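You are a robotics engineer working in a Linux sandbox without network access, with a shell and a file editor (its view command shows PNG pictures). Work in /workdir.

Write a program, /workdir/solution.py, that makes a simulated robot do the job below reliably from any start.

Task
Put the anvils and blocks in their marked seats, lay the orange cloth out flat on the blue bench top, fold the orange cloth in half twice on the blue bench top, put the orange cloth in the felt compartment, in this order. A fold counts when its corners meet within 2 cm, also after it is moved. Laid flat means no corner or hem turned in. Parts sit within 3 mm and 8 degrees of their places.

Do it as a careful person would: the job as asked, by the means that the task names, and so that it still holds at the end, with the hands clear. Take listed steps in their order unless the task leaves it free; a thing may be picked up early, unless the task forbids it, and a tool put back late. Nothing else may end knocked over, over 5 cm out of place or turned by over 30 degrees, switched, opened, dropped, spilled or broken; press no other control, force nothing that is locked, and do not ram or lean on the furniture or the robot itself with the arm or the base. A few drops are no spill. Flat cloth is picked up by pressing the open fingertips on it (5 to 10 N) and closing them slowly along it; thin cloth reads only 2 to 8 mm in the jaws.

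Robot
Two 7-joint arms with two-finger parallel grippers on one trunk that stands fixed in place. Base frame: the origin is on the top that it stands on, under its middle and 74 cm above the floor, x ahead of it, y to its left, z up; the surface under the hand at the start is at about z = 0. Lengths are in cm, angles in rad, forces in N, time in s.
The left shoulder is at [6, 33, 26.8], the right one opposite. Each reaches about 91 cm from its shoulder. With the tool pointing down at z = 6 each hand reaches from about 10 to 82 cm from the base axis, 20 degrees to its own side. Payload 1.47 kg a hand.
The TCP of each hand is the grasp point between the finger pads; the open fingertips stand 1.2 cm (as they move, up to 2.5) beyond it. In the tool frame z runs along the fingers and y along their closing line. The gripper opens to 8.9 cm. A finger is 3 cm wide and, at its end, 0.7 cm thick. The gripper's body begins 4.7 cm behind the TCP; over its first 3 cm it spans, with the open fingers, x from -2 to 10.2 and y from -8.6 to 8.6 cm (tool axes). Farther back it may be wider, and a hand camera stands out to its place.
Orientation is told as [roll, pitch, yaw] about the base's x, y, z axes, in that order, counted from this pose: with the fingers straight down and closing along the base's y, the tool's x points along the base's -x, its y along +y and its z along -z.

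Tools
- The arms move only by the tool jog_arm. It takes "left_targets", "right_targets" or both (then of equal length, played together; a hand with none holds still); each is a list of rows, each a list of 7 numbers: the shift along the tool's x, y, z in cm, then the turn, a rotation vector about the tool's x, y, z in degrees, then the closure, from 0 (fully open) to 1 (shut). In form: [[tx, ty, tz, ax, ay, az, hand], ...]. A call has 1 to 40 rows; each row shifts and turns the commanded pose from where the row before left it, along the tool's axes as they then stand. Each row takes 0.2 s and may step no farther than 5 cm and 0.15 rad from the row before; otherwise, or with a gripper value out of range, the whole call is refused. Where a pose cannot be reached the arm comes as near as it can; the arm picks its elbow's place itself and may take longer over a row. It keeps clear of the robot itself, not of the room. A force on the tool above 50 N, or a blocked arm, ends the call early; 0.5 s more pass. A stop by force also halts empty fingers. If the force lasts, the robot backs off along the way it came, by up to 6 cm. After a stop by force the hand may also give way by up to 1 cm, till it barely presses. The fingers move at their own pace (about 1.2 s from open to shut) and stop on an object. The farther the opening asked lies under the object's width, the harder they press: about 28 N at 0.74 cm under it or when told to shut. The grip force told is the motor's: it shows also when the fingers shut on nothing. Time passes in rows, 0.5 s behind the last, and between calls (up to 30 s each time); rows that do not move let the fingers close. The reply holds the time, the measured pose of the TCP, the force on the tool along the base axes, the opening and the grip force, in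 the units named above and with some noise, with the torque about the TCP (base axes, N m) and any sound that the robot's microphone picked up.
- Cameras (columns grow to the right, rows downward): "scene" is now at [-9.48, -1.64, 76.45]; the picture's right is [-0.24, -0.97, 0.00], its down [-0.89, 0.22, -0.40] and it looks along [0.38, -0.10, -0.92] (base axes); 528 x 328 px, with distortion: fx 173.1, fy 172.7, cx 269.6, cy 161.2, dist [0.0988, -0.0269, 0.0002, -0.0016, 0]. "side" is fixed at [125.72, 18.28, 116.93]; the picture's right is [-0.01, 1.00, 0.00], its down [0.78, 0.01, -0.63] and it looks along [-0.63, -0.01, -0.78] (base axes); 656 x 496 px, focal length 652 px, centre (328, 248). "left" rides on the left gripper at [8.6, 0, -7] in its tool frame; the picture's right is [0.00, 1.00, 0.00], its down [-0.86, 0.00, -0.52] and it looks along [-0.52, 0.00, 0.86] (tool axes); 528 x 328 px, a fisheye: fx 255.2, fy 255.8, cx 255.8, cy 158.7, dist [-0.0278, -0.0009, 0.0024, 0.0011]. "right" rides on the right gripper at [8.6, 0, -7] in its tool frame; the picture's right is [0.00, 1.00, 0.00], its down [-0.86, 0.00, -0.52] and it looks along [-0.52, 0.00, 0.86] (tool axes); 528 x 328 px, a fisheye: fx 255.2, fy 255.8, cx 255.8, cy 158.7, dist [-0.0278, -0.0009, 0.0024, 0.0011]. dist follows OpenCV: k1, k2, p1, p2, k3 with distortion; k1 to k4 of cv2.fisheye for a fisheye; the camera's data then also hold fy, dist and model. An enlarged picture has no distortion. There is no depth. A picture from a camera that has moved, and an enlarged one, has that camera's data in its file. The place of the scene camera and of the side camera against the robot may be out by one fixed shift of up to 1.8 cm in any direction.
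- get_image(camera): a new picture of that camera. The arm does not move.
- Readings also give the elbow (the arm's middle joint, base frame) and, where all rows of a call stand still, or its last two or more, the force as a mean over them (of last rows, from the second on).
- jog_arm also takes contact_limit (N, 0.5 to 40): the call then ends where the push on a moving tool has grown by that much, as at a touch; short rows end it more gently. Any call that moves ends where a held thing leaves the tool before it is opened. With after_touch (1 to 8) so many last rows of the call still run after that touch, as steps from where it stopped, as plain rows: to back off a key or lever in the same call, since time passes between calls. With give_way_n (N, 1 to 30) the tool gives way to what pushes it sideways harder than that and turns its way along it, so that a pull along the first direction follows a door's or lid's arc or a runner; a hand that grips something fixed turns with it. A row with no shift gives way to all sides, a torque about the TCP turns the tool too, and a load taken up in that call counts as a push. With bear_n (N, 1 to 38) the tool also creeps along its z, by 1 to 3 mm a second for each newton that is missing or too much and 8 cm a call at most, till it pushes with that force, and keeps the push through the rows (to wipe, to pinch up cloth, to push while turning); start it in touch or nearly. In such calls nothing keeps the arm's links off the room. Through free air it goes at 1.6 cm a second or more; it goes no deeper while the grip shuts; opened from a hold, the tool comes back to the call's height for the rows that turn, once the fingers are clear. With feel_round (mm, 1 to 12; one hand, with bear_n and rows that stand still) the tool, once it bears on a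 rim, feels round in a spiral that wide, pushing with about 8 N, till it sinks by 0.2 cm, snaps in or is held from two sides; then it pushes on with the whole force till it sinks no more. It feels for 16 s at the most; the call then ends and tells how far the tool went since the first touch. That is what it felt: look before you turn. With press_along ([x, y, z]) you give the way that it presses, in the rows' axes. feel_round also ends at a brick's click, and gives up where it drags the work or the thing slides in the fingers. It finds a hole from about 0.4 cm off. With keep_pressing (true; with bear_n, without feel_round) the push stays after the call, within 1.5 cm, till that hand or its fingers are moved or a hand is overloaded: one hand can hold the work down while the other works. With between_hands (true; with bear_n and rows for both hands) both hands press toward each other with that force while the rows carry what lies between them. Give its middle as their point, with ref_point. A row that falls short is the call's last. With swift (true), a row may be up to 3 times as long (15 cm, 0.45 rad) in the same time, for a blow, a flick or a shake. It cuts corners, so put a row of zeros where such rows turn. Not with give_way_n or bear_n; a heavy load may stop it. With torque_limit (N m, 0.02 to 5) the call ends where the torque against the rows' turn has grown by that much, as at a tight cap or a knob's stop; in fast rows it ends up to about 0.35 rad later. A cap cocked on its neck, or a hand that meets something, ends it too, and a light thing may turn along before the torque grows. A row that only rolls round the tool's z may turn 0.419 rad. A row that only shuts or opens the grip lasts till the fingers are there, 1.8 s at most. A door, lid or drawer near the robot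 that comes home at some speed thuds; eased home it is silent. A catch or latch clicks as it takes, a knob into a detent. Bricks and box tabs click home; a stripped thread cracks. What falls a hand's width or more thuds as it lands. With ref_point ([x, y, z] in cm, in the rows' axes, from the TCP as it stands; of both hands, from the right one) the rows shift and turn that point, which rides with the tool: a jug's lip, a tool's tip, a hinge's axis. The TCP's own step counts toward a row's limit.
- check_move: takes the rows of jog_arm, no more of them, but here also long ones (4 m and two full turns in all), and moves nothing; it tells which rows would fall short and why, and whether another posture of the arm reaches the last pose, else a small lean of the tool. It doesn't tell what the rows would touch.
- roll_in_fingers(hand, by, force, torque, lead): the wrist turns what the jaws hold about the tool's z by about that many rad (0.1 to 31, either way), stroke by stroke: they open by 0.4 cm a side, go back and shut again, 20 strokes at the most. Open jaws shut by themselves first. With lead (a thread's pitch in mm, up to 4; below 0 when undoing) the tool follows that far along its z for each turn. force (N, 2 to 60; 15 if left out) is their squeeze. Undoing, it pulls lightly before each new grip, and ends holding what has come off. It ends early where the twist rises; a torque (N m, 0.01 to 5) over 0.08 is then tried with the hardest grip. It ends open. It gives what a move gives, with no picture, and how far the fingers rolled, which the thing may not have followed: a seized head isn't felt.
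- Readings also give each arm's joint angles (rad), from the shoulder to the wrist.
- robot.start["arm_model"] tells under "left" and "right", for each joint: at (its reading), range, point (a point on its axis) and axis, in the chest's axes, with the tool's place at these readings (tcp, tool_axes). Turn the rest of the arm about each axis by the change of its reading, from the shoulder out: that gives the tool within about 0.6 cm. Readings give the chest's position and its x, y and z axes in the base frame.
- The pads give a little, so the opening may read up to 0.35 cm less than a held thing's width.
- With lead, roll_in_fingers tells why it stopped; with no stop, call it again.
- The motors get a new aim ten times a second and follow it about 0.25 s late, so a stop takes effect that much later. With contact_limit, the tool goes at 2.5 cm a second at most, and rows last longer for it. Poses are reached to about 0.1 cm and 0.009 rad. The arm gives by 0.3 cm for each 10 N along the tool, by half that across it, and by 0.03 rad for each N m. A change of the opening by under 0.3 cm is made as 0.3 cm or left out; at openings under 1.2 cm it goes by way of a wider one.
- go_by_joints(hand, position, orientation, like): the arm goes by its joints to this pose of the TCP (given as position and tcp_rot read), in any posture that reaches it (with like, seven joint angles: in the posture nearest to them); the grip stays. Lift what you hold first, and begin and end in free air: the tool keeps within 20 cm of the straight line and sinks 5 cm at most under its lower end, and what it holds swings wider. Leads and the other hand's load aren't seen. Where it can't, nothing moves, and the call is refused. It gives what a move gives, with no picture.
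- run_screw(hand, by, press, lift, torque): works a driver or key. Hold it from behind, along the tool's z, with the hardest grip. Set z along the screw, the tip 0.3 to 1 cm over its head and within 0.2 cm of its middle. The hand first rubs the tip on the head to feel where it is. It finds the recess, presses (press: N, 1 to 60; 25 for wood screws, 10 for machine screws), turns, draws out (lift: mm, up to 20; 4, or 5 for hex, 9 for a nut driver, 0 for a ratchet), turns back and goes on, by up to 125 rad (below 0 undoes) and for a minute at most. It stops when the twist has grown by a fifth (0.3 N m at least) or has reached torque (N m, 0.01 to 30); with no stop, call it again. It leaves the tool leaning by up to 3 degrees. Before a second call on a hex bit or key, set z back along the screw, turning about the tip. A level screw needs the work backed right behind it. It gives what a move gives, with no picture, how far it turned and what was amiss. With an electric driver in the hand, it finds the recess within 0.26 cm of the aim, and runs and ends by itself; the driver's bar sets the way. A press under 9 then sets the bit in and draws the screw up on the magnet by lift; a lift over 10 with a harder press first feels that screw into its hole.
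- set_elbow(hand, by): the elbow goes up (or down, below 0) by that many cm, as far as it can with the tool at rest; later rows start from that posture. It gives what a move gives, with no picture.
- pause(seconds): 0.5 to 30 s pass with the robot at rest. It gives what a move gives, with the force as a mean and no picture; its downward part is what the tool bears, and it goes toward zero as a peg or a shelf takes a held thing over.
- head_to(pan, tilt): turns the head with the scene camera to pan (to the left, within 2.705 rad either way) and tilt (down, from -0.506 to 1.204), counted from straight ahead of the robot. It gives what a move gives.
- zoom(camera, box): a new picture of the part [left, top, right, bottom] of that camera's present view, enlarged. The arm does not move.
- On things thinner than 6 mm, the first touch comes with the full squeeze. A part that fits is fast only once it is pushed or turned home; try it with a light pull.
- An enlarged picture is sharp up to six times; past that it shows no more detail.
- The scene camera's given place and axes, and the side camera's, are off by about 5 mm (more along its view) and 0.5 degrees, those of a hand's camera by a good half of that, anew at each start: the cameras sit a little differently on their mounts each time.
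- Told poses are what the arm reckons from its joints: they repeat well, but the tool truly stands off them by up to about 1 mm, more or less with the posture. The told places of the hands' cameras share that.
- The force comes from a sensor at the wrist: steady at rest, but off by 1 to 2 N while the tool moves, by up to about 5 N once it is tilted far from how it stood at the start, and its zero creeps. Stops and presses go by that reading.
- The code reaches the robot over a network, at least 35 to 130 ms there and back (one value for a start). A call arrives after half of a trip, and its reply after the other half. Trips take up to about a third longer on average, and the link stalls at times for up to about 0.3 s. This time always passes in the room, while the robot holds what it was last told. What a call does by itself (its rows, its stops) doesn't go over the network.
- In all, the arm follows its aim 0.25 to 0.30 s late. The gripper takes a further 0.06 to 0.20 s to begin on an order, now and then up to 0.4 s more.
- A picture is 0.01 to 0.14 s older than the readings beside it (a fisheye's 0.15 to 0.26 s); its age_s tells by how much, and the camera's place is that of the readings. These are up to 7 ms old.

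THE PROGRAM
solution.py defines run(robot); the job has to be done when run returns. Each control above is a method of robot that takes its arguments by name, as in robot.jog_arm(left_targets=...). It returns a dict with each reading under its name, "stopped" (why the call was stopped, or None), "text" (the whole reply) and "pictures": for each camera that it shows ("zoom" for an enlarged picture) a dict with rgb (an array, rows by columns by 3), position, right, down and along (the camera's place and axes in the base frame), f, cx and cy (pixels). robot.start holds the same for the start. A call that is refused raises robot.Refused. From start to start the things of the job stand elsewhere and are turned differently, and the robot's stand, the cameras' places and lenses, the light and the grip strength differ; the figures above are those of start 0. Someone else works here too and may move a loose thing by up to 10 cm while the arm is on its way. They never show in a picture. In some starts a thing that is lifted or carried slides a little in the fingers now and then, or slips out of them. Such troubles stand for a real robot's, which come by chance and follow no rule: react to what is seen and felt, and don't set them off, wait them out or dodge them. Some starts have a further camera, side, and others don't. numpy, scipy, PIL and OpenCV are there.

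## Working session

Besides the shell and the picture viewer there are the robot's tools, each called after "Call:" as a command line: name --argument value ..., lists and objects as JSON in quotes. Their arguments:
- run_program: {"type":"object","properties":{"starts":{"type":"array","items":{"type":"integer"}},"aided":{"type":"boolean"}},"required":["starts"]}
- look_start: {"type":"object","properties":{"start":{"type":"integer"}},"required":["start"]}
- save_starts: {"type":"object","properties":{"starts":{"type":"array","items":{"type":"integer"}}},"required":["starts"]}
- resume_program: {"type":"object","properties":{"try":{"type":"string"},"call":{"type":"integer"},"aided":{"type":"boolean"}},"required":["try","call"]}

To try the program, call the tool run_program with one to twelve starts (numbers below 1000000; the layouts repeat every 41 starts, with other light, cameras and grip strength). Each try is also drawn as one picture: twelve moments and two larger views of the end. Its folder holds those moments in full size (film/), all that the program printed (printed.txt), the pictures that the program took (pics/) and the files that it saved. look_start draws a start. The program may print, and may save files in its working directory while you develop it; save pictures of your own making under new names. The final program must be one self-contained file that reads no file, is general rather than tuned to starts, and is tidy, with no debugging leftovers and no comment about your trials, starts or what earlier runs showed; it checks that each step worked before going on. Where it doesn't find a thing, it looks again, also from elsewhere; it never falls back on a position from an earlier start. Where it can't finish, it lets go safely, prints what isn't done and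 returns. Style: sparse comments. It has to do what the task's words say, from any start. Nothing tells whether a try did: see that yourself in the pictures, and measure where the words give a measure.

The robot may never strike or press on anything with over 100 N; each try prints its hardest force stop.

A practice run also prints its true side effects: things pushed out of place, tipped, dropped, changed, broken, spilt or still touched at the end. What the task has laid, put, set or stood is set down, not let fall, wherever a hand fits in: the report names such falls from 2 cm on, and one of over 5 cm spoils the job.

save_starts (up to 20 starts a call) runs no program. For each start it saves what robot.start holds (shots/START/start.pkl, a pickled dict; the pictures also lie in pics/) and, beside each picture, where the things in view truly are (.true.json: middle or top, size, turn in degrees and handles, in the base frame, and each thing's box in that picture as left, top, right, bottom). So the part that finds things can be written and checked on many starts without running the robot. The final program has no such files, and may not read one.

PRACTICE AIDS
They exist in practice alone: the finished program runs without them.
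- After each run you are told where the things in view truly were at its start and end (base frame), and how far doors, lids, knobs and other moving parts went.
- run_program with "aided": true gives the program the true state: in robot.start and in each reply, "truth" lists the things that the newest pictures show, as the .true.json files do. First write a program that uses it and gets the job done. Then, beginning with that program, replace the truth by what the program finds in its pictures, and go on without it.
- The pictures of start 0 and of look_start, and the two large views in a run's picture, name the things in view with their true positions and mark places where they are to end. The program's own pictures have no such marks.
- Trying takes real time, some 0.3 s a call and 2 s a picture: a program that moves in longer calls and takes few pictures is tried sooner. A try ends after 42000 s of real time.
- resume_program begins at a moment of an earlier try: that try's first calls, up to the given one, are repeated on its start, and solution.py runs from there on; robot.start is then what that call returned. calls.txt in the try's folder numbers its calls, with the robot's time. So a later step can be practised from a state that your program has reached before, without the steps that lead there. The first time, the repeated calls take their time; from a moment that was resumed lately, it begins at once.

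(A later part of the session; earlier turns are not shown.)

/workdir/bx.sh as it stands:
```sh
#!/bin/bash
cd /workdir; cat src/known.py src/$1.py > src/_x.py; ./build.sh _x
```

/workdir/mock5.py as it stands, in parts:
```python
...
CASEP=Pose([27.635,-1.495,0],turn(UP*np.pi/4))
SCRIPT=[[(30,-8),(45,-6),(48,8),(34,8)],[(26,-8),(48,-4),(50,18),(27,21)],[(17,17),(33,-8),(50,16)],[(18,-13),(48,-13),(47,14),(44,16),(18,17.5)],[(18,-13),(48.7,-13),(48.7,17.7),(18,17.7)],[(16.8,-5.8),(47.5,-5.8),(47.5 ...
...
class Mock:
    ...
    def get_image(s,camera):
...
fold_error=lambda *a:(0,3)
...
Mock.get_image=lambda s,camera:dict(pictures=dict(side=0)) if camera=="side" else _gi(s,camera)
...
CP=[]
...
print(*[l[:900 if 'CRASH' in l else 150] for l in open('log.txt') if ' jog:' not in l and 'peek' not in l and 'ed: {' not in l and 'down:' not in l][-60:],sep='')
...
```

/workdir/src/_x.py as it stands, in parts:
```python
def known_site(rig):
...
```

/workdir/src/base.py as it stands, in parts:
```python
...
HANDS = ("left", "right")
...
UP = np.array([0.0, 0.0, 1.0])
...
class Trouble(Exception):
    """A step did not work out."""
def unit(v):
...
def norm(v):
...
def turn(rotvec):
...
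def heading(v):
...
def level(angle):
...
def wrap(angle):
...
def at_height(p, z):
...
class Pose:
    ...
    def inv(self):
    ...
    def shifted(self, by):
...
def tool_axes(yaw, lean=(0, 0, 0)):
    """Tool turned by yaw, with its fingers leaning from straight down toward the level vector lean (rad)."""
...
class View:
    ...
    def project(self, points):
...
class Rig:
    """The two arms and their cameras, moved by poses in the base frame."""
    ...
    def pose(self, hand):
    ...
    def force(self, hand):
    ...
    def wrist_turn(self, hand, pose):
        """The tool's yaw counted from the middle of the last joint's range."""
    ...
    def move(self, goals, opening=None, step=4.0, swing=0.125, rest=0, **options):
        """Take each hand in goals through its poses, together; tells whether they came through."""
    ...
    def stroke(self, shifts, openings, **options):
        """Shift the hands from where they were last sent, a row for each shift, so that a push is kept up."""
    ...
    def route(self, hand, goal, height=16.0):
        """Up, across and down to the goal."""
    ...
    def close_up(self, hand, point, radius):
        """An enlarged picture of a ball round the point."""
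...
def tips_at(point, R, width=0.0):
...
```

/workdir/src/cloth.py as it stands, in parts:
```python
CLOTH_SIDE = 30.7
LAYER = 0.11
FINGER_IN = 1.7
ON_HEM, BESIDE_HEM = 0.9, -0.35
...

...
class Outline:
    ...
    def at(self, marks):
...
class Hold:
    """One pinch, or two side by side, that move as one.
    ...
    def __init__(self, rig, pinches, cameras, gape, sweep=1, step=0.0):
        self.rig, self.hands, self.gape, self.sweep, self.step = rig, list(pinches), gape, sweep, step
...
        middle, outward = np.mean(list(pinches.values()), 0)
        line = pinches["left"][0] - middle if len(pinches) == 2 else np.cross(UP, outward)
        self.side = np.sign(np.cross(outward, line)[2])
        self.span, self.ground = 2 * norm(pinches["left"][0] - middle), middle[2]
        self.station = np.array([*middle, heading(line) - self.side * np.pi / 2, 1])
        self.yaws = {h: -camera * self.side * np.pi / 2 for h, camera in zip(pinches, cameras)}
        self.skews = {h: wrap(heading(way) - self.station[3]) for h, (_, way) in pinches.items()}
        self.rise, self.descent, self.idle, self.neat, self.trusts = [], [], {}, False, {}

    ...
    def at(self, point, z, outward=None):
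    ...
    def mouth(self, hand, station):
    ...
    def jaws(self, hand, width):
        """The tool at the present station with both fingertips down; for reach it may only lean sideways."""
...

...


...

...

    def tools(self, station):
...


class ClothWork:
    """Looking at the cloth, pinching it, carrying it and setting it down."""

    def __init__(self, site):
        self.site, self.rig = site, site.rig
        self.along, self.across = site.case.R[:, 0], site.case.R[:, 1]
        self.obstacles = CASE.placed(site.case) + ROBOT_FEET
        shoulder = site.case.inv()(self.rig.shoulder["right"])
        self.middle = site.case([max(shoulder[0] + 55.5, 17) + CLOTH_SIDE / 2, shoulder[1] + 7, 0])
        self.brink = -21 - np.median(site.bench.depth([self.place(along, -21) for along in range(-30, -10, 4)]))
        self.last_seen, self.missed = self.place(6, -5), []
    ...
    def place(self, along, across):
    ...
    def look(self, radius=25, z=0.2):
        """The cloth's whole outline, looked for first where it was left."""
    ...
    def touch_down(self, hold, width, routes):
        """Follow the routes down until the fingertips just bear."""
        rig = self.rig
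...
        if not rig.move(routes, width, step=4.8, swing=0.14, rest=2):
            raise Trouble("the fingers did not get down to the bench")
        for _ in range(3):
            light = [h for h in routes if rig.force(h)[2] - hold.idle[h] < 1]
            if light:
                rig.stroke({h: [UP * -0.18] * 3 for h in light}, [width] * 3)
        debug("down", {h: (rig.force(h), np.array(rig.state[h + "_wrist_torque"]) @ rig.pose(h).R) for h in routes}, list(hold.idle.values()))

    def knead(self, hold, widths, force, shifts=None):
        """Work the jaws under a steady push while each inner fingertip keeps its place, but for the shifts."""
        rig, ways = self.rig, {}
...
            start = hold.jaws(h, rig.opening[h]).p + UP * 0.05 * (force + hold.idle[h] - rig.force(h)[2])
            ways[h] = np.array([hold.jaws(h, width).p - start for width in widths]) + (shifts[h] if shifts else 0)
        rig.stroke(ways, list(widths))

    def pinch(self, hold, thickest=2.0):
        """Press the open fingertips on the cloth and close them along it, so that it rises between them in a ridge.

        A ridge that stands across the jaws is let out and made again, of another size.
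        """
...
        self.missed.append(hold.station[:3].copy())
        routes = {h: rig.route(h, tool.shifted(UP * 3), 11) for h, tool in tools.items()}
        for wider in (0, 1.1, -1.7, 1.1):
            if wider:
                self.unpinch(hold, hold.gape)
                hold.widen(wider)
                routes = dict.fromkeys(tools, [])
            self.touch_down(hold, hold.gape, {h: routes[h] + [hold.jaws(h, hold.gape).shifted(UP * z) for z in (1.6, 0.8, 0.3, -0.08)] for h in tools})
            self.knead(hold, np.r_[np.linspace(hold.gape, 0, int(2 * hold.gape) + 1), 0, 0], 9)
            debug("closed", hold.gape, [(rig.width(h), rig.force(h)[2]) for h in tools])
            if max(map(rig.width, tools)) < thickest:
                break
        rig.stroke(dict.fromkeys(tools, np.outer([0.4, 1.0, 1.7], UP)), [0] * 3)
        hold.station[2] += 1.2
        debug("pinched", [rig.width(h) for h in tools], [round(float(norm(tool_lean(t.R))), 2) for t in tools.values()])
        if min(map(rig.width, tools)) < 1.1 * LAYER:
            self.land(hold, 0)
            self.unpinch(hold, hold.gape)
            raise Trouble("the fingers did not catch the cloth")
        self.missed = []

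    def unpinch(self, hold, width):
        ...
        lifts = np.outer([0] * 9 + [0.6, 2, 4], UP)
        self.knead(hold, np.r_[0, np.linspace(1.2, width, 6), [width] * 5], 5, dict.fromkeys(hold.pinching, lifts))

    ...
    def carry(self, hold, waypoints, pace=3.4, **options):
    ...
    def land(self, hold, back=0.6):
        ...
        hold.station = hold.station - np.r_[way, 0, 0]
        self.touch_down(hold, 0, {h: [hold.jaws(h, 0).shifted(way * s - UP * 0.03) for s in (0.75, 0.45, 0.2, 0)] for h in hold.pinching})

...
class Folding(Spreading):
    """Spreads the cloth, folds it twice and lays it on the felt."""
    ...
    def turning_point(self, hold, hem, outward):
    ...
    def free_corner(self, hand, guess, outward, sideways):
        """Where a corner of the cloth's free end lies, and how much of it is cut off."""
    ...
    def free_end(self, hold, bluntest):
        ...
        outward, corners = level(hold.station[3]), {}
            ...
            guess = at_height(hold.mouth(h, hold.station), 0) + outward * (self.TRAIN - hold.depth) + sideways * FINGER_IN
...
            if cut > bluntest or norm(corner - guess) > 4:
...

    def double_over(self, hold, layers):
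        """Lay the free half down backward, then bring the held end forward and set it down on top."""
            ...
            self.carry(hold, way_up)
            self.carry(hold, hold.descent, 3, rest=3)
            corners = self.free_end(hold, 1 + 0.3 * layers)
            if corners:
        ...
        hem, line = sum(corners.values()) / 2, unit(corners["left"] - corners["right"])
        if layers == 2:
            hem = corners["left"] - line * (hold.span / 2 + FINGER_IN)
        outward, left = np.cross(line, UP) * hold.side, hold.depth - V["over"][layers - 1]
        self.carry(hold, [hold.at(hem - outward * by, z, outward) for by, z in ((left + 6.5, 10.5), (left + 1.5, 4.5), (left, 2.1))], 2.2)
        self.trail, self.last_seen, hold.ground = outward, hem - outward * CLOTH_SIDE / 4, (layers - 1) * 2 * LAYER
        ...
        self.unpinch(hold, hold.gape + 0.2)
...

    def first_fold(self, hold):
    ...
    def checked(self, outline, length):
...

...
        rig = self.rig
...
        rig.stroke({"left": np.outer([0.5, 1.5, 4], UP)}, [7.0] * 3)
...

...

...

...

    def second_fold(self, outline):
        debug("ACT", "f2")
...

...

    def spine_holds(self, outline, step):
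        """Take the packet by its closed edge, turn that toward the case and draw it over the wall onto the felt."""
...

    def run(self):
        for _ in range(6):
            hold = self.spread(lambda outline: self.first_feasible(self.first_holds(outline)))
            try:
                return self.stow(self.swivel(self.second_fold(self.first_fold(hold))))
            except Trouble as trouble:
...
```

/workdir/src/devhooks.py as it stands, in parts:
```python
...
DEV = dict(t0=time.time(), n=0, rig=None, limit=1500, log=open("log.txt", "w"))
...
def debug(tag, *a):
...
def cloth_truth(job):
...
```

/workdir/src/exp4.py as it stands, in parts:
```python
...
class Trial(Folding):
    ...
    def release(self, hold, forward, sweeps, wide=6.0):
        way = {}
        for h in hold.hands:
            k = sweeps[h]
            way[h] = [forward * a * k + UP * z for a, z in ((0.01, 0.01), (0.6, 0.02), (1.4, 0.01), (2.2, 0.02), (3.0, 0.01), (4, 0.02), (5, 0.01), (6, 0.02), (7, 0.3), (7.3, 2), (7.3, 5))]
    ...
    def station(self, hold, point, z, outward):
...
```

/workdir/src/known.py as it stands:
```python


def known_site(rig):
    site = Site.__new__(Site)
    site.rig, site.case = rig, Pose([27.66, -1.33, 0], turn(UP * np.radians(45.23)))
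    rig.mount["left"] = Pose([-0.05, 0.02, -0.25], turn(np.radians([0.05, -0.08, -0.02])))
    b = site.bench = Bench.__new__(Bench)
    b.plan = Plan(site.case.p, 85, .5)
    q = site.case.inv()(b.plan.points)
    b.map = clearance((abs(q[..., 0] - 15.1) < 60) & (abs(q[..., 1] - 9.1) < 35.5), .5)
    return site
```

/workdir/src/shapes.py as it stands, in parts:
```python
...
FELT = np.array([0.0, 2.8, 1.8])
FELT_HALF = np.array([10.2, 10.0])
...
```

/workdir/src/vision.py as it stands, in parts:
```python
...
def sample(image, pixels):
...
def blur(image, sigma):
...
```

```bash
cd /workdir; cp src/cloth.py src/cloth_v4.txt; python - <<'EOF'
import re
s=open('src/cloth.py').read()
def rep(a,b,n=1):
    global s
    assert s.count(a)>=1,a
    s=s.replace(a,b) if n==0 else s.replace(a,b,n)
rep("""        self.depth = gape + ON_HEM
""","""        self.depth, self.pinching = gape + ON_HEM, self.hands
""")
rep('''

class ClothWork:''','''

def clasp_pose(tips, outward, pitch, width=0.0):
    """The right hand pitched over to take a hem between its jaws; tips is the end of the lower pad."""
    axes = tool_axes(heading(outward) - np.pi / 2, -outward * pitch)
    return tips_at(tips + axes[:, 1] * np.sign(axes[2, 1]) * width / 2, axes, width)


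class EndHold(Hold):
    """The end of the once folded cloth: the left hand pinches its closed corner, the right clasps its open one."""

    def __init__(self, rig, corner, outward, width, gape):
        mouths = [corner - outward * (gape + ON_HEM) + np.cross(outward, UP) * by for by in (width - FINGER_IN, FINGER_IN + SLACK)]
        super().__init__(rig, {h: (mouth, outward) for h, mouth in zip(HANDS, mouths)}, (1, -1), gape)
        self.pinching = ["left"]

    def tools(self, station):
        outward = level(station[3])
        lead = unit(UP * max(station[2], 2) + 2 * outward) * (self.depth - BITE - 0.4)
        return {**super().tools(station), "right": clasp_pose(self.mouth("right", station) + lead, outward, CARRY_PITCH)}


class ClothWork:''')
rep("V = dict(edge=True, over=(1.4, 1.4))","BITE, SLACK, CARRY_PITCH = 2.6, 0.5, 0.8\nV = dict(edge=True, over=(1.4, 1.4), gape=3.9)")
rep("hold.idle = {h: rig.force(h)[2] for h in hold.hands}","hold.idle = {h: rig.force(h)[2] for h in routes}")
rep("light = [h for h in hold.hands if","light = [h for h in routes if")
rep("""@ rig.pose(h).R) for h in hold.hands}""","""@ rig.pose(h).R) for h in routes}""")
rep("""        for h in hold.hands:
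            start = hold.jaws(""","""        for h in hold.pinching:
            start = hold.jaws(""")
rep("rig, tools = self.rig, {h: hold.jaws(h, hold.gape) for h in hold.hands}","rig, tools = self.rig, {h: hold.jaws(h, hold.gape) for h in hold.pinching}")
rep("5, dict.fromkeys(hold.hands, lifts))","5, dict.fromkeys(hold.pinching, lifts))")
rep("for s in (0.75, 0.45, 0.2, 0)] for h in hold.hands})","for s in (0.75, 0.45, 0.2, 0)] for h in hold.pinching})")
rep("corner, cut = self.free_corner(h, guess, outward, sideways)",'corner, cut = self.free_corner(h if h in hold.pinching else "left", guess, outward, sideways)')
rep('''        debug("open corner", self, corners["right"], outward)
''','''        return corners["right"], outward
''')
rep("hem = corners[\"right\"] + line * (hold.span / 2 + FINGER_IN)","hem = corners[\"left\"] - line * (hold.span / 2 + FINGER_IN)")
a=s.index("    def second_fold(self, outline):"); b=s.index("    def spine_holds(")
s=s[:a]+'''    def slide(self, spot, lengthwise, layers, shift, spin=0.0):
        """Press the open fingertips on the folded cloth and move it over the bench as one piece."""
        rig = self.rig
        holds = [Hold(rig, {"left": (at_height(spot, layers * LAYER / 2), lengthwise)}, [camera], 7.0, sweep=0) for camera in (1, -1)]
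        hold = min(holds, key=lambda hold: abs(rig.wrist_turn("left", hold.jaws("left", 7.0)) + spin / 2))
        start = hold.jaws("left", 7.0)
        self.touch_down(hold, 7.0, {"left": rig.route("left", start.shifted(UP * 3), 11) + [start.shifted(UP * z) for z in (1.6, 0.8, 0.3, 0)]})
        start = rig.pose("left")
        shares = np.linspace(0, 1, int(max(norm(shift) / 1.5, abs(spin) / 0.13)) + 5)[1:]
        rig.move({"left": [Pose(start.p + at_height(shift, 0) * s, turn(UP * spin * s) @ start.R) for s in shares]}, swing=0.149, rest=1)
        debug("slid", rig.force("left"))
        rig.stroke({"left": np.outer([0.5, 1.5, 4], UP)}, [7.0] * 3)
        self.last_seen = spot + shift

    def find_brink(self, view):
        """How far across the bench its edge lies, by the sharpest change of colour."""
        offsets = self.brink + np.arange(-2, 2, 0.05)
        tones = sample(blur(view.rgb, 1), view.project([[self.place(along, offset) for along in np.arange(-9, 6, 0.5)] for offset in offsets]))
        return offsets[np.median(norm(np.gradient(tones, axis=0)), 1).argmax()]

    def strip_end(self, outline):
        """The open corner at the strip's near end, the way that end faces and its width."""
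        spine, end = (max(outline.sides, key=lambda side: outline.facing(*side) @ way) for way in (self.across, -self.along))
        sideways = -outline.facing(*spine)
        outward, closed = np.cross(sideways, UP), outline.at(end[0])
        ahead, aside = ((outline.points - closed) @ np.transpose([outward, sideways])).T
        near = aside[(ahead > -5) & (ahead < -1.5)]
        return closed + outward * ahead[aside > 11].max() + sideways * near.max(), outward, np.ptp(near)

    def clasp_end(self, outline):
        """Slide the strip's open corner off the bench's edge into the right hand's waiting jaws."""
        rig, facing = self.rig, self.way(196)
        corner, outward, width = self.strip_end(outline)
        press = -12 * outward + 9 * np.cross(outward, UP)
        spin = wrap(heading(facing) - heading(outward))
        self.slide(corner + press, outward, 2, self.place(-3, self.brink + 1.2) + turn(UP * spin) @ press - corner - press, spin)
        self.last_seen = self.last_seen - 3 * facing
        outline = self.checked(self.look(20, 0.3), CLOTH_SIDE)
        self.brink = self.find_brink(outline.view)
        corner, outward, width = self.strip_end(outline)
        inward = np.cross(outward, UP)
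        nearest = corner - BITE * outward + (FINGER_IN + 1.55) * inward
        shift = inward * ((self.place(0, self.brink - 0.45) - nearest) @ self.across) / (inward @ self.across)
        tips = corner + shift - BITE * outward + FINGER_IN * inward
        debug("edge", self.brink, self.site.case.inv()(corner), np.degrees(heading(-outward) - heading(self.along)), width, norm(shift))
        waiting = clasp_pose(tips - 1.15 * UP, outward, 1.3, 3.5)
        way = rig.route("right", waiting.shifted(8 * UP - 4 * self.across), 14) + [waiting.shifted(-4 * self.across), waiting.shifted(-self.across), waiting]
        if not rig.move({"right": way}, 3.5, rest=2):
            raise Trouble("the right hand did not get to the bench's edge")
        debug("waiting", rig.force("right"), rig.state["right_joint angles"], rig.pose("right").p - waiting.p)
        self.slide(corner - 12 * outward + 9 * inward, outward, 2, shift)
        debug("hand", dict(keep=1, view=rig.close_up("right", tips, 5)), cloth_truth(self))
        widths = [2.8, 2.1, 1.4, 0.7, 0, 0, 0]
        rig.stroke({"right": [clasp_pose(tips + UP * (0.2 - 0.35 * width), outward, 1.3, width).p - waiting.p for width in widths]}, widths)
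        debug("hand", dict(keep=1, view=rig.close_up("right", tips, 5)), rig.width("right"), cloth_truth(self))
        hold = EndHold(rig, corner + shift, outward, width, V["gape"])
        rig.move({"right": hold.tools(hold.station)["right"]})
        return hold

    def second_fold(self, outline):
        debug("ACT", "f2")
        rig, hold, outward = self.rig, self.clasp_end(outline), -self.along
        self.pinch(hold)
        debug("hand", dict(keep=1, view=rig.close_up("left", hold.station[:3], 9)), rig.force("left"), rig.force("right"), cloth_truth(self))
        drop, hem, start = CLOTH_SIDE - hold.depth, self.place(-11, 0), hold.station[:3]
        hold.rise = [hold.at(start, 8), hold.at(0.7 * start + 0.3 * hem, drop + 2), hold.at(hem + outward * 5, drop + 2, outward)]
        hold.descent = [hold.at(hem - outward * by, drop - z, outward) for by, z in ((2, 2.5), (9, 8))] + [self.turning_point(hold, hem, outward)]
        corner, outward = self.double_over(hold, 2)
        inward = np.cross(outward, UP)
        tips = corner - (BITE + 0.2) * outward + UP * 1.1
        tips += inward * ((hold.mouth("right", hold.station) - tips) @ inward - SLACK / 2)
        rig.move({"right": clasp_pose(tips, outward, CARRY_PITCH)}, step=0.6)
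        debug("hand", dict(keep=1, view=rig.close_up("right", tips, 5)), rig.force("right"), cloth_truth(self))
        rig.stroke({"right": [outward * by + UP * z for by, z in ((0, 0.3), (0, 0.6), (0, 0.7), (0.5, 0.7), (1.5, 0.7), (2.5, 0.7), (3.5, 0.7), (4.5, 1), (5, 5))]}, [2.0] * 9)
        debug("hand", dict(keep=1, view=rig.close_up("right", tips, 5)), cloth_truth(self), fold_error(15))
        return self.checked(self.look(14, 0.5), CLOTH_SIDE / 2)

    def swivel(self, outline):
        """Turn the packet on the bench until its closed edge faces the case."""
        middle = outline.at(outline.corners).mean(0)
        spine = min((outline.facing(*side) for side in outline.sides), key=lambda facing: facing @ self.trail)
        self.slide(middle, spine, 4, self.site.case(FELT + [28, 0, 0]) - middle, wrap(heading(self.along) - heading(spine)) - np.pi)
        self.trail = self.along
        return self.checked(self.look(14, 0.5), CLOTH_SIDE / 2)

'''+s[b:]
open('src/cloth.py','w').write(s)
EOF
cat > src/exp9.py <<'EOF'


def run(robot):
    rig = DEV["rig"] = Rig(robot)
    DEV.update(limit=1300, t0=time.time())
    robot.start["pictures"]["side"] = robot.get_image(camera="side")["pictures"]["side"]
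    try:
        job = Folding(known_site(rig))
        job.last_seen = job.site.case([32, 2, 0])
        job.checked = lambda outline, length: (debug("FOLDED", fold_error(length)), outline)[1]
        free_end = job.free_end
        job.free_end = lambda hold, b: free_end(hold, 3)
        job.second_fold(job.look(20, 0.3))
    except (Exception, OutOfTime):
        debug("CRASH", traceback.format_exc()[-900:])
EOF
./bx.sh exp9
python - <<'EOF'
s=open('/workdir/mock5.py').read()
s=s.replace("run(Mock())","""_sl=Folding.slide
def sl(self,spot,lw,layers,shift,spin=0.0):
    _sl(self,spot,lw,layers,shift,spin); k=min(self.rig.robot.stage,7)
    P=CASEP([(u,v,0) for u,v in SCRIPT[k]]); P=(P-spot)@turn(UP*spin).T+spot+shift
    SCRIPT[k]=[tuple(p[:2]) for p in CASEP.inv()(P)]; print(np.round(SCRIPT[k],1).tolist())
Folding.slide=sl
_cp=clasp_pose
def clasp_pose(*a):
    P=_cp(*a); CP.append(np.round(CASEP.R.T@P.R[:,0],1).tolist()); return P
CP=[]
run(Mock()); print(CP[0],CP[-1])""")
open('/workdir/mock5.py','w').write(s)
EOF
python mock5.py 7
```

```text
[[30.5, -25.4], [60.0, -16.8], [55.7, -2.1], [26.3, -10.7]]
[[32.7, -32.8], [62.2, -24.2], [57.9, -9.6], [28.4, -18.2]]
[0.3, -1.0, 0.0] [0.0, -1.0, -0.0]
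[0 0] brink: -26.63982 [33.11  0.07  0.  ]
[10 0] look: #1 466.49 [[14.9, 30.4, 14.9, 30.6], [0.1, 0.2, 0.1, 0.2], [1.7, 1.7, 1.7, 1.7]] ([[-18.5, 20.6, 0.0], [-18.5, 20.6, 0.0], [-18.5, 20.6, [10 0] ACT: f2
[23 0] slid: [0.   0.   5.67]
[30 1] look: #2 467.52 [[15.0, 30.4, 15.1, 30.5], [0.1, 0.2, 0.2, 0.2], [1.6, 1.7, 1.7, 1.7]] ([[-18.5, 20.6, 0.0], [-18.5, 20.6, 0.0], [-18.5, 20.6, [30 1] FOLDED: (0, 3)
[30 1] edge: -28.64 [ 30.17 -25.37   0.  ] 16.05 15.32 7.80
[37 1] waiting: [ 0.    0.   44.89] [0, 0, 0, 0, 0, 0, np.float64(0.712579369446309)] [-0. -0. -0.]
[48 1] slid: [0.   0.   5.67]
[49 1] hand: #3 ([[-18.5, 20.6, 0.0], [-18.5, 20.6, 0.0], [-18.5, 20.6, 0.0], [-18.5, 20.6, 0.0]], 0, None)
[51 1] hand: #4 0.42 ([[-18.5, 20.6, 0.0], [-18.5, 20.6, 0.0], [-18.5, 20.6, 0.0], [-18.5, 20.6, 0.0]], 0, None)
[63 1] closed: 3.90 [(0.8, np.float64(12.712052951714785))]
[64 1] pinched: [0.8] [0.0]
[64 1] hand: #5 [0. 0. 0.] [0. 0. 0.] ([[-18.5, 20.6, 0.0], [-18.5, 20.6, 0.0], [-18.5, 20.6, 0.0], [-18.5, 20.6, 0.0]], 0, None)
[84 1] hand: #9 [0. 0. 0.] ([[-18.5, 20.6, 0.0], [-18.5, 20.6, 0.0], [-18.5, 20.6, 0.0], [-18.5, 20.6, 0.0]], 0, None)
[86 1] hand: #10 ([[-18.5, 20.6, 0.0], [-18.5, 20.6, 0.0], [-18.5, 20.6, 0.0], [-18.5, 20.6, 0.0]], 0, None) (0, 3)
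[92 1] look: #11 221.26 [[14.8, 14.7, 14.7, 14.7], [0.2, 0.1, 0.1, 0.1], [1.7, 1.7, 1.7, 1.6]] ([[-18.5, 20.6, 0.0], [-18.5, 20.6, 0.0], [-18.5, 20.6,[92 1] FOLDED: (0, 3)

[-3.1, -2.3, -1.4, -0.6, 0.3, 1.1, 2.0, 2.5, 2.0, 1.2, 0.4, -0.4, -0.5, -0.5, -0.4, -0.3, -0.2, 0.0, 0.8, 1.6, 2.4, 2.4, 1.6, 0.8, 0.0, -0.2, -0.2, -0.2, -0.2, 0.1, 0.9, 1.8, 2.6, 3.1, 3.1, 3.0, 3.0, 3.0, 3.0, 2.9, 2.7, 2.4, 2.4, 2.6, 2.7, 2.7, 2.7, 2.7, 2.7, 2.7, 2.7, 2.6]
```

```bash
cd /workdir; python - <<'EOF'
s=open('src/cloth.py').read()
def rep(a,b):
    global s
    assert s.count(a)==1,a
    s=s.replace(a,b)
rep("def slide(self, spot, lengthwise, layers,","def slide(self, spot, layers,")
rep('''        holds = [Hold(rig, {"left": (at_height(spot, layers * LAYER / 2), lengthwise)}, [camera], 7.0, sweep=0) for camera in (1, -1)]
        hold = min(holds, key=lambda hold: abs(rig.wrist_turn("left", hold.jaws("left", 7.0)) + spin / 2))
''','''        hold = Hold(rig, {"left": (at_height(spot, layers * LAYER / 2), self.way(170 - np.degrees(max(spin, 0))))}, [1], 7.0, sweep=0)
''')
rep("self.slide(corner + press, outward, 2, self.place(-3,","self.slide(corner + press, 2, self.place(-1,")
rep("self.slide(corner - 12 * outward + 9 * inward, outward, 2, shift)","self.slide(corner - 12 * outward + 10 * inward, 2, shift)")
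rep("self.slide(middle, spine, 4,","self.slide(middle, 4,")
open('src/cloth.py','w').write(s)
EOF
./bx.sh exp9; python mock5.py 7 | cut -c1-260 | grep -v hand
```

```text
Traceback (most recent call last):
  File "/workdir/mock5.py", line 61, in <module>
    run(Mock()); print(CP[0],CP[-1])
                       ~~^^^
IndexError: list index out of range
```

Call:
resume_program --try "014_start7" --call 62 --aided true

```text
start 7: the program ran to its end; ended at 242 s after 38 calls; force stops 0; side effects: none; picture: runs/029_start7/film.png
truly, at the start (base frame, cm): flat anvil middle [51.6, -9.6, 1.8], turned 12.0 degrees; vee anvil middle [39.2, -20.1, 3.4], turned -50.0 degrees; steel hardness block middle [33.4, -21.4, 2.1], turned 45.0 degrees; brass hardness block middle [44.7, -12.7, 2.1], turned -130.0 degrees; orange cloth middle [65.9, 21.5, 2.2], its own corners [[58.5, 21.8, 0.7], [69.7, 29.6, 2.3], [66.0, 25.4, 5.8], [64.1, 7.4, 0.1]], 26% lying open; blue bench top top [31.8, 15.6, 0.0], turned 45.0 degrees; felt compartment top [25.6, 0.5, 1.8], turned 45.0 degrees; anvil case middle [27.6, -1.5, 2.7], turned 45.0 degrees; anvil case work board middle [30.0, -3.9, 1.7], turned 45.0 degrees
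truly, at the end (base frame, cm): flat anvil middle [51.6, -9.6, 1.8], turned 12.0 degrees; vee anvil middle [39.2, -20.1, 3.4], turned -50.0 degrees; steel hardness block middle [33.4, -21.4, 2.1], turned 45.0 degrees; brass hardness block middle [44.7, -12.7, 2.1], turned -130.0 degrees; orange cloth middle [48.5, 19.1, 0.4], its own corners [[50.9, 9.5, 0.1], [50.2, 8.8, 0.4], [49.6, 8.2, 0.1], [49.3, 9.0, 0.1]], 26% lying open; blue bench top top [31.8, 15.6, 0.0], turned 45.0 degrees; felt compartment top [25.6, 0.5, 1.8], turned 45.0 degrees; anvil case middle [27.6, -1.5, 2.7], turned 45.0 degrees; anvil case work board middle [30.0, -3.9, 1.7], turned 45.0 degrees
```

```bash
cd /workdir; tail -c 700 /tmp/mock/log.txt; cut -c1-300 runs/029_start7/log.txt | grep -v " jog:"; grep " jog:" runs/029_start7/log.txt | grep -E "reach|stop" | cut -c1-300; cat helds.py; python helds.py 029 4 400 7:2,3,4,5,6,7,8,9,10,11,12,13
```

```text
 1892, in second_fold |     rig, hold, outward = self.rig, self.clasp_end(outline), -self.along |                                    ~~~~~~~~~~~~~~^^^^^^^^^ |   File "/workdir/solution.py", line 1866, in clasp_end |     self.slide(corner + press, 2, self.place(-1, self.brink + 1.2) + turn(UP * spin) @ press - corner - press, spin) |     ~~~~~~~~~~^^^^^^^^^^^^^^^^^^^^^^^^^^^^^^^^^^^^^^^^^^^^^^^^^^^^^^^^^^^^^^^^^^^^^^^^^^^^^^^^^^^^^^^^^^^^^^^^^^^^^^ |   File "/workdir/mock5.py", line 53, in sl |     _sl(self,spot,lw,layers,shift,spin); k=min(self.rig.robot.stage,7) |     ~~~^^^^^^^^^^^^^^^^^^^^^^^^^^^^^^^^ | TypeError: Folding.slide() takes from 4 to 5 positional arguments but 6 were given | 
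[154 2] brink: -26.63982 [33.11  0.07  0.  ]
[158 12] look: #1 490.09 [[15.4, 30.8, 15.4, 31.4], [0.2, 0.2, 0.4, 0.3], [1.7, 1.7, 1.7, 1.7]] ([[47.5, -5.3, 0.2], [16.9, -5.7, 0.2], [16.4, -6.8, 0.1], [47.8, -5.8, 0.1]], 1.9, 0.5)
[158 12] ACT: f2
[166 33] down: {'left': (([-0.4,  0.2,  2.9]), ([-0.03, -0.01, -0.01]))} [np.float64(-0.1)]
[171 62] slid: [-0.5 -0.1  3.9]
[178 82] look: #2 488.18 [[15.2, 31.1, 15.3, 31.1], [0.1, 0.3, 0.3, 0.2], [1.7, 1.7, 1.7, 1.7]] ([[61.8, -16.2, 0.2], [32.2, -24.3, 0.2], [31.9, -25.6, 0.1], [62.1, -16.7, 0.1]], 1.9, 0.51)
[178 82] FOLDED: ('ERR', 1.31)
[178 82] edge: -26.94 [ 32.21 -25.39   0.  ] 17.01 15.65 6.06
[186 99] waiting: [-0.1  0.   0.3] [0.04, 1.136, 0.421, 1.375, 1.861, 0.651, -1.094] [-0.09  0.05 -0.02]
[194 122] down: {'left': (([-0.4,  0. ,  4.6]), ([-0.08, -0.09,  0.01]))} [np.float64(-0.1)]
[196 140] slid: [-0.6  0.2  4.3]
[198 155] hand: #3 ([[63.7, -21.5, 0.2], [34.3, -30.3, -0.3], [34.0, -31.4, -0.4], [64.1, -22.0, 0.1]], 1.9, 0.51)
[200 173] hand: #4 0.23 ([[63.7, -21.5, 0.2], [34.4, -30.6, 1.0], [34.0, -31.4, 1.1], [64.0, -22.0, 0.1]], 1.9, 0.51)
[210 253] down: {'left': (([ 0. , -0.1,  4.3]), ([0.08, 0.11, 0.01]))} [np.float64(-0.3)]
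[213 279] closed: 3.90 [(0.44, np.float64(7.6))]
[214 296] pinched: [0.21] [0.0]
[214 298] hand: #5 [ 0.5 -0.1  0. ] [-0.1  0.5  2.5] ([[63.4, -21.5, 0.2], [35.6, -29.7, 2.6], [35.3, -30.6, 3.1], [63.8, -22.0, 0.1]], 3.1, 0.48)
[219 337] peek: #6 [0.21, 0.21] ([[18.8, -6.0, 0.6], [15.7, -7.0, 31.1], [15.2, -7.7, 31.7], [17.1, -7.1, 0.8]], 31.7, 0.08)
[223 378] peek: #7 [0.21, 0.21] ([[24.1, -8.5, 0.1], [39.6, -7.1, 15.4], [39.0, -7.7, 15.9], [22.7, -7.4, 0.3]], 15.9, 0.31)
[223 380] corner: #8 left [22.15  7.26  0.  ] -0.03 -0.39 1.08 ([[24.1, -8.5, 0.1], [39.6, -7.1, 15.4], [39.0, -7.7, 15.9], [22.7, -7.4, 0.3]], 15.9, 0.31)
[223 385] corner: #9 left [22.01 -8.36  0.  ] 0.10 0.85 1.58 ([[24.1, -8.5, 0.1], [39.6, -7.1, 15.4], [39.0, -7.7, 15.9], [22.7, -7.4, 0.3]], 15.9, 0.31)
[227 415] peek: #10 [0.21, 0.21] ([[24.0, -8.5, 0.1], [23.2, -7.9, 4.8], [22.6, -8.6, 5.3], [22.6, -7.5, 0.3]], 5.3, 0.25)
[229 434] down: {'left': (([ 0.7, -2. ,  3.5]), ([ 0.08, -0.02, -0.  ]))} [np.float64(-0.1)]
[233 481] hand: #11 [-0.4 -0.1  3.1] ([[24.0, -8.8, 0.1], [24.0, -8.0, 2.7], [23.5, -8.4, 3.2], [22.6, -7.9, 0.5]], 3.2, 0.25)
[236 497] hand: #12 ([[24.1, -8.9, 0.1], [23.1, -8.9, 0.4], [22.2, -8.9, 0.1], [22.6, -8.1, 0.1]], 1.9, 0.26) ('ERR', 1.84)
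[242 509] look: #13 245.73 [[15.4, 16.1, 16.0, 13.8], [0.3, 0.5, 0.3, 0.1], [1.8, 1.8, 1.7, 1.8]] ([[24.1, -8.9, 0.1], [23.1, -8.9, 0.4], [22.2, -8.9, 0.1], [22.6, -8.1, 0.1]], 1.9, 0.26)
[242 509] FOLDED: ('ERR', 1.84)
"""helds.py run cols size s:n,n,n ..."""
from dev import *
import cv2
run,cols,size=map(int,sys.argv[1:4]); ims=[]
for a in sys.argv[4:]:
    s,ns=a.split(':')
    for n in ns.split(','):
        f=glob.glob(f'runs/{run:03d}_start{s}/d{int(n):03d}_*.pkl')
        im=cv2.resize(pickle.load(open(f[0],'rb'))['view']['rgb'][...,::-1],(size,size),interpolation=cv2.INTER_AREA) if f else np.zeros((size,size,3),np.uint8)
        cv2.putText(im,f'{s}#{n}',(2,12),0,.45,(0,255,255),1); ims.append(im)
ims+=[np.zeros_like(ims[0])]*(-len(ims)%cols)
cv2.imwrite('pics/m.png',np.vstack([np.hstack(ims[i:i+cols]) for i in range(0,len(ims),cols)]))
```

View /workdir/pics/m.png

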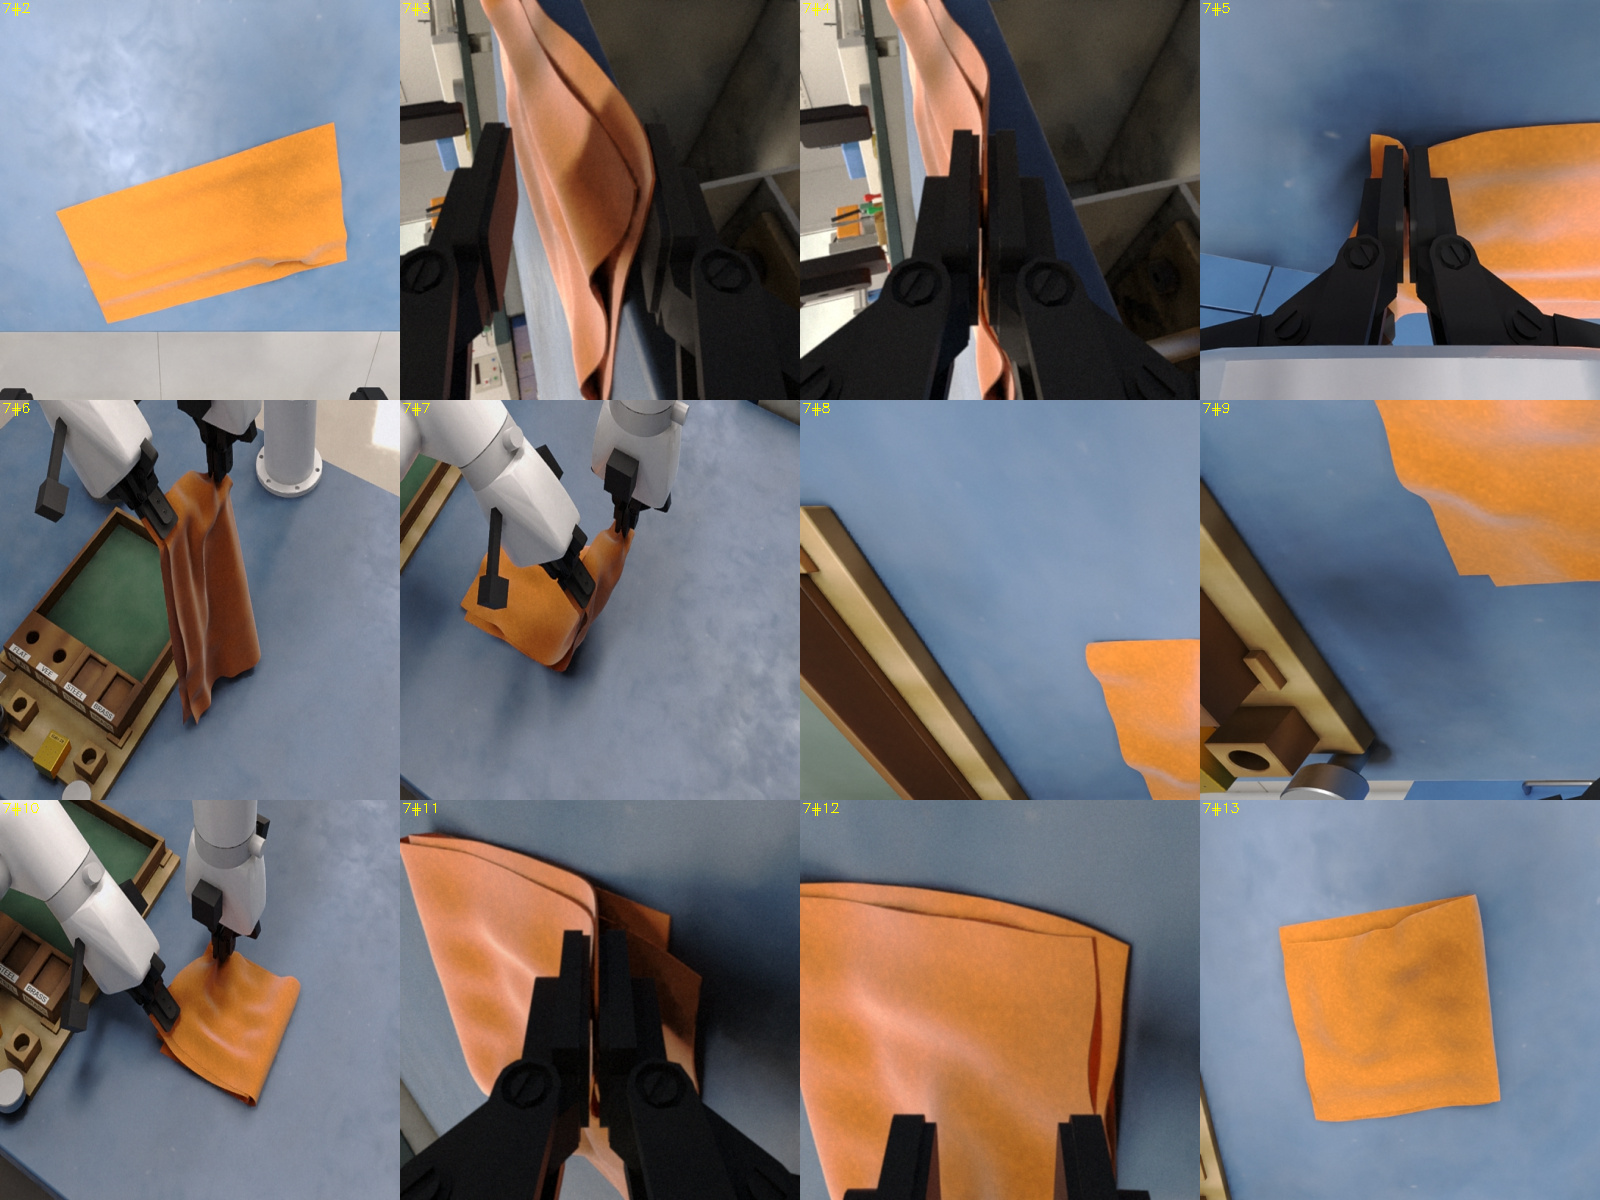

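```bash
cd /workdir; python - <<'EOF'
s=open('src/cloth.py').read()
a=s.index("    def strip_end(self, outline):"); b=s.index("    def run(self):\n        for _ in range(6):")
s=s[:a]+'''    def open_corner(self, outline):
        """Where the cloth's own corners meet on the side of the case, the way that side faces and its width."""
        edge, end = (max(outline.sides, key=lambda side: outline.facing(*side) @ -way) for way in (self.across, self.along))
        outward = unit(np.cross(outline.facing(*edge), UP) * outline.length(*edge) + outline.facing(*end) * outline.length(*end))
        axes, mark = np.array([outward, np.cross(UP, outward)]), outline.at(end[1])
        points = (outline.points - mark) @ axes.T
        return mark + points[norm(points) < 3.5].max(0) @ axes, outward, np.ptp(points[points[:, 0] > -5, 1])

    def clasp(self, outline, layers, spot, facing, angle, grasp):
        """Slide the open corner off the bench's edge into the right hand's waiting jaws.

        The fingers come in at angle to the cloth's side, and their tips reach grasp along it and across it.
        """
        rig, length = self.rig, 2 * CLOTH_SIDE / layers
        corner, outward, _ = self.open_corner(outline)
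        press, spin = np.array([-3.5 - 0.28 * length, -8.5, 0]), wrap(heading(facing) - heading(outward))
        start, end = corner + turn(UP * heading(outward)) @ press, self.place(spot, self.brink + 1.2) + turn(UP * heading(facing)) @ press
        self.slide(start, layers, end - start, spin)
        self.last_seen = end + turn(UP * spin) @ (outline.middle - start)
        outline = self.checked(self.look(8 + 0.4 * length), length)
        self.brink = self.find_brink(outline.view, spot)
        corner, outward, width = self.open_corner(outline)
        inward, back = np.cross(outward, UP), level(heading(outward) + angle)
        tips = corner - grasp[0] * outward + grasp[1] * inward
        shift = inward * ((self.place(0, self.brink - 0.4) - tips - 1.55 * np.cross(back, UP)) @ self.across) / (inward @ self.across)
        tips = tips + shift
        debug("edge", self.brink, self.site.case.inv()(corner), np.degrees(heading(-outward) - heading(self.along)), width, norm(shift))
        waiting = clasp_pose(tips - 1.15 * UP, back, 1.3, 3.5)
        way = rig.route("right", waiting.shifted(8 * UP - 2.5 * self.across), 14) + [waiting.shifted(-by * self.across) for by in (2.5, 0.8, 0)]
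        if not rig.move({"right": way}, 3.5, rest=2):
            raise Trouble("the right hand did not get to the bench's edge")
        debug("waiting", rig.force("right"), rig.state["right_joint angles"], rig.pose("right").p - waiting.p)
        self.slide(corner + turn(UP * heading(outward)) @ press, layers, shift)
        debug("hand", dict(keep=1, view=rig.close_up("right", tips, 5)), cloth_truth(self))
        widths = [2.8, 2.1, 1.4, 0.7, 0, 0, 0]
        rig.stroke({"right": [clasp_pose(tips + UP * (0.2 - 0.35 * width), back, 1.3, width).p - waiting.p for width in widths]}, widths)
        debug("clasped", rig.width("right"))
        return corner + shift, outward, width

    def second_fold(self, outline):
        debug("ACT", "f2")
        rig, outward = self.rig, -self.along
        hold = EndHold(rig, *self.clasp(outline, 2, -1, self.way(196), 0, (BITE, FINGER_IN)), V["gape"])
        rig.move({"right": hold.tools(hold.station)["right"]})
        self.pinch(hold)
        drop, hem, start = CLOTH_SIDE - hold.depth, self.place(-12, 0), hold.station[:3]
        hold.rise = [hold.at(start, 8), hold.at(0.7 * start + 0.3 * hem, drop + 2), hold.at(hem + outward * 4, drop + 2, outward)]
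        hold.descent = [hold.at(hem - outward * by, z, outward) for by, z in ((2, drop - 2.5), (8, drop - 8), (18, 10), (drop - 0.7, 3))]
        hold.descent += [hold.descent[-1] + np.r_[-outward, 0, 0], self.turning_point(hold, hem - 0.5 * outward, outward)]
        corner, outward = self.double_over(hold, 2)
        inward = np.cross(outward, UP)
        tips = corner - (BITE + 0.5) * outward + UP * 1.1
        tips += inward * ((hold.mouth("right", hold.station) - tips) @ inward - SLACK / 2)
        rig.move({"right": clasp_pose(tips, outward, CARRY_PITCH)}, step=0.6)
        self.unclasp(outward)
        debug("hand", dict(keep=1, view=rig.close_up("right", tips, 5)), cloth_truth(self), fold_error(15))
        return self.checked(self.look(14, 0.3), CLOTH_SIDE / 2)

    def unclasp(self, outward):
        way = (0, 0.3), (0, 0.6), (0, 0.7), (0.5, 0.7), (1.5, 0.8), (2.5, 0.9), (3.5, 1.1), (4.3, 2), (4.5, 6)
        self.rig.stroke({"right": [outward * by + UP * z for by, z in way]}, [2.0] * len(way))

    def stow(self, outline):
        """Take the packet by its four corners, so that they stay together, and lay it on the felt."""
        debug("ACT", "st")
        rig, felt, outward = self.rig, self.site.case(FELT), self.way(-45)
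        corner, facing, _ = self.clasp(outline, 4, -9, self.way(188), np.pi / 4, (2.3, 2.3))
        back, drop = level(heading(facing) + np.pi / 4), 18
        rig.move({"left": rig.route("left", Pose(self.place(-3, 12) + 28 * UP, tool_axes(heading(-self.across))))})
        rig.move({"right": [clasp_pose(corner - back * by + UP * z, back, pitch) for by, z, pitch in ((5, 5, 1.0), (14, drop, 0.5), (14, drop + 9, 0.45))]}, step=2.5)
        debug("peek", self, rig.pose("right").p, rig.width("right"))
        rig.move({"right": [clasp_pose(felt + outward * by + UP * z, outward, 0.45) for by, z in ((-4, drop + 7), (-10, drop + 4), (-10.5, drop + 1.5))]}, step=2, rest=3)
        debug("peek", self, rig.pose("right").p, rig.width("right"))
        rig.move({"right": [clasp_pose(felt + outward * by + UP * z, outward, 0.45) for by, z in ((-6, drop - 1.6), (2, 9), (6.3, 3.4), (7.7, 1.6))]}, step=1.5, rest=1)
        debug("peek", self, rig.pose("right").p, rig.width("right"), rig.force("right"))
        self.unclasp(outward)
        debug("hand", dict(keep=1, view=rig.close_up("right", felt + 8 * outward, 5)), cloth_truth(self), fold_error(15))
        self.trail, self.last_seen = None, felt
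        outline = self.checked(self.look(14, FELT[2] + 0.3), CLOTH_SIDE / 2)
        debug("STOWED", np.abs(self.site.case.inv()(outline.points) - FELT).max(0), fold_error(15))
        if np.any(np.abs(self.site.case.inv()(outline.points) - FELT)[:, :2] > FELT_HALF + 0.3):
            raise Trouble("the cloth is not inside the felt compartment")

'''+s[b:]
def rep(a,b):
    global s
    assert s.count(a)==1,a
    s=s.replace(a,b)
rep("self.stow(self.swivel(self.second_fold(self.first_fold(hold))))","self.stow(self.second_fold(self.first_fold(hold)))")
rep("def find_brink(self, view):","def find_brink(self, view, spot):")
rep("for along in np.arange(-9, 6, 0.5)]","for along in spot + np.arange(-4, 9, 0.5)]")
rep("        self.last_seen = spot + shift\n","")
rep("""            self.carry(hold, hold.descent, 3, rest=3)
""","""            if layers == 2:
                self.carry(hold, hold.descent[:-1], 3)
            self.carry(hold, hold.descent[-1:] if layers == 2 else hold.descent, 3, rest=3)
""")
open('src/cloth.py','w').write(s)
s=open('mock5.py').read()
s=s.replace("def sl(self,spot,lw,layers","def sl(self,spot,layers").replace("_sl(self,spot,lw,layers","_sl(self,spot,layers")
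open('mock5.py','w').write(s)
EOF
sed -i 's/job.second_fold(job.look(20, 0.3))/job.stow(job.second_fold(job.look(20, 0.3)))/' src/exp9.py; ./bx.sh exp9; python mock5.py 7 | cut -c1-260 | grep -v hand:
```

```text
[[32.5, -25.3], [62.0, -16.8], [57.8, -2.1], [28.3, -10.7]]
[[34.7, -32.8], [64.2, -24.2], [59.9, -9.5], [30.4, -18.1]]
[[24.5, -27.4], [39.4, -25.2], [37.2, -10.4], [22.4, -12.5]]
[[25.0, -30.8], [39.8, -28.6], [37.7, -13.8], [22.8, -15.9]]
[0.3, -1.0, 0.0] [0.7, 0.7, 0.0]
[0 0] brink: -26.63982 [33.11  0.07  0.  ]
[10 0] look: #1 466.49 [[14.9, 30.4, 14.9, 30.6], [0.1, 0.2, 0.1, 0.2], [1.7, 1.7, 1.7, 1.7]] ([[-18.5, 20.6, 0.0], [-18.5, 20.6, 0.0], [-18.5, 20.6, [10 0] ACT: f2
[24 0] slid: [0.   0.   5.67]
[31 1] look: #2 467.93 [[15.1, 30.4, 15.1, 30.4], [0.2, 0.1, 0.2, 0.1], [1.7, 1.7, 1.7, 1.7]] ([[-18.5, 20.6, 0.0], [-18.5, 20.6, 0.0], [-18.5, 20.6, [31 1] FOLDED: (0, 3)
[31 1] edge: -28.64 [ 32.14 -25.35   0.  ] 15.73 15.29 7.74
[38 1] waiting: [ 0.    0.   44.89] [0, 0, 0, 0, 0, 0, np.float64(0.7386185363880777)] [0. 0. 0.]
[49 1] slid: [0.   0.   5.67]
[53 1] clasped: 0.42
[65 1] closed: 3.90 [(0.8, np.float64(12.712052951714785))]
[66 1] pinched: [0.8] [0.0]
[97 1] look: #9 223.88 [[14.9, 14.9, 14.7, 14.8], [0.1, 0.2, 0.0, 0.1], [1.7, 1.6, 1.7, 1.6]] ([[-18.5, 20.6, 0.0], [-18.5, 20.6, 0.0], [-18.5, 20.6, [97 1] FOLDED: (0, 3)
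[97 1] ACT: st
[110 1] slid: [0. 0. 2.]
[118 1] look: #10 225.01 [[14.9, 14.9, 14.9, 14.7], [0.2, 0.1, 0.1, 0.0], [1.7, 1.6, 1.7, 1.6]] ([[-18.5, 20.6, 0.0], [-18.5, 20.6, 0.0], [-18.5, 20.6[118 1] FOLDED: (0, 3)
[118 1] edge: -26.99 [ 24.13 -27.41   0.  ] 7.71 15.04 3.46
[124 1] waiting: [ 0.    0.   44.89] [0, 0, 0, 0, 0, 0, np.float64(-0.06194751679119115)] [ 0.  0. -0.]
[135 1] slid: [0. 0. 2.]
[138 1] clasped: 0.80
[185 2] look: #16 208.70 [[14.2, 14.1, 14.2, 14.2], [0.2, 0.2, 0.2, 0.2], [1.8, 1.7, 1.8, 1.7]] ([[-18.5, 20.6, 0.0], [-18.5, 20.6, 0.0], [-18.5, 20.6[185 2] FOLDED: (0, 3)
[185 2] STOWED: [39.4  32.05  1.8 ] (0, 3)
[185 2] CRASH: Traceback (most recent call last): |   File "/workdir/solution.py", line 2067, in run |     job.stow(job.second_fold(job.look(20, 0.3))) |     ~~~~~~~~^^^^^^^^^^^^^^^^^^^^^^^^^^^^^^^^^^^^ |   File "/workdir/solution.py", line 1933, in stow |    

[-3.1, -2.3, -1.4, -0.6, 0.3, 1.1, 2.0, 2.5, 2.0, 1.2, 0.4, -0.4, -0.9, -0.9, -0.9, -0.8, -0.7, -0.7, -0.0, 0.8, 1.6, 2.4, 2.4, 1.6, 0.8, -0.0, -0.7, -0.7, -0.7, -0.7, -0.7, 0.0, 0.9, 1.7, 2.6, 3.0, 3.0, 3.0, 3.0, 3.0, 3.0, 2.9, 2.7, 2.4, 2.3, 2.4, 2.4, 2.6, 2
```

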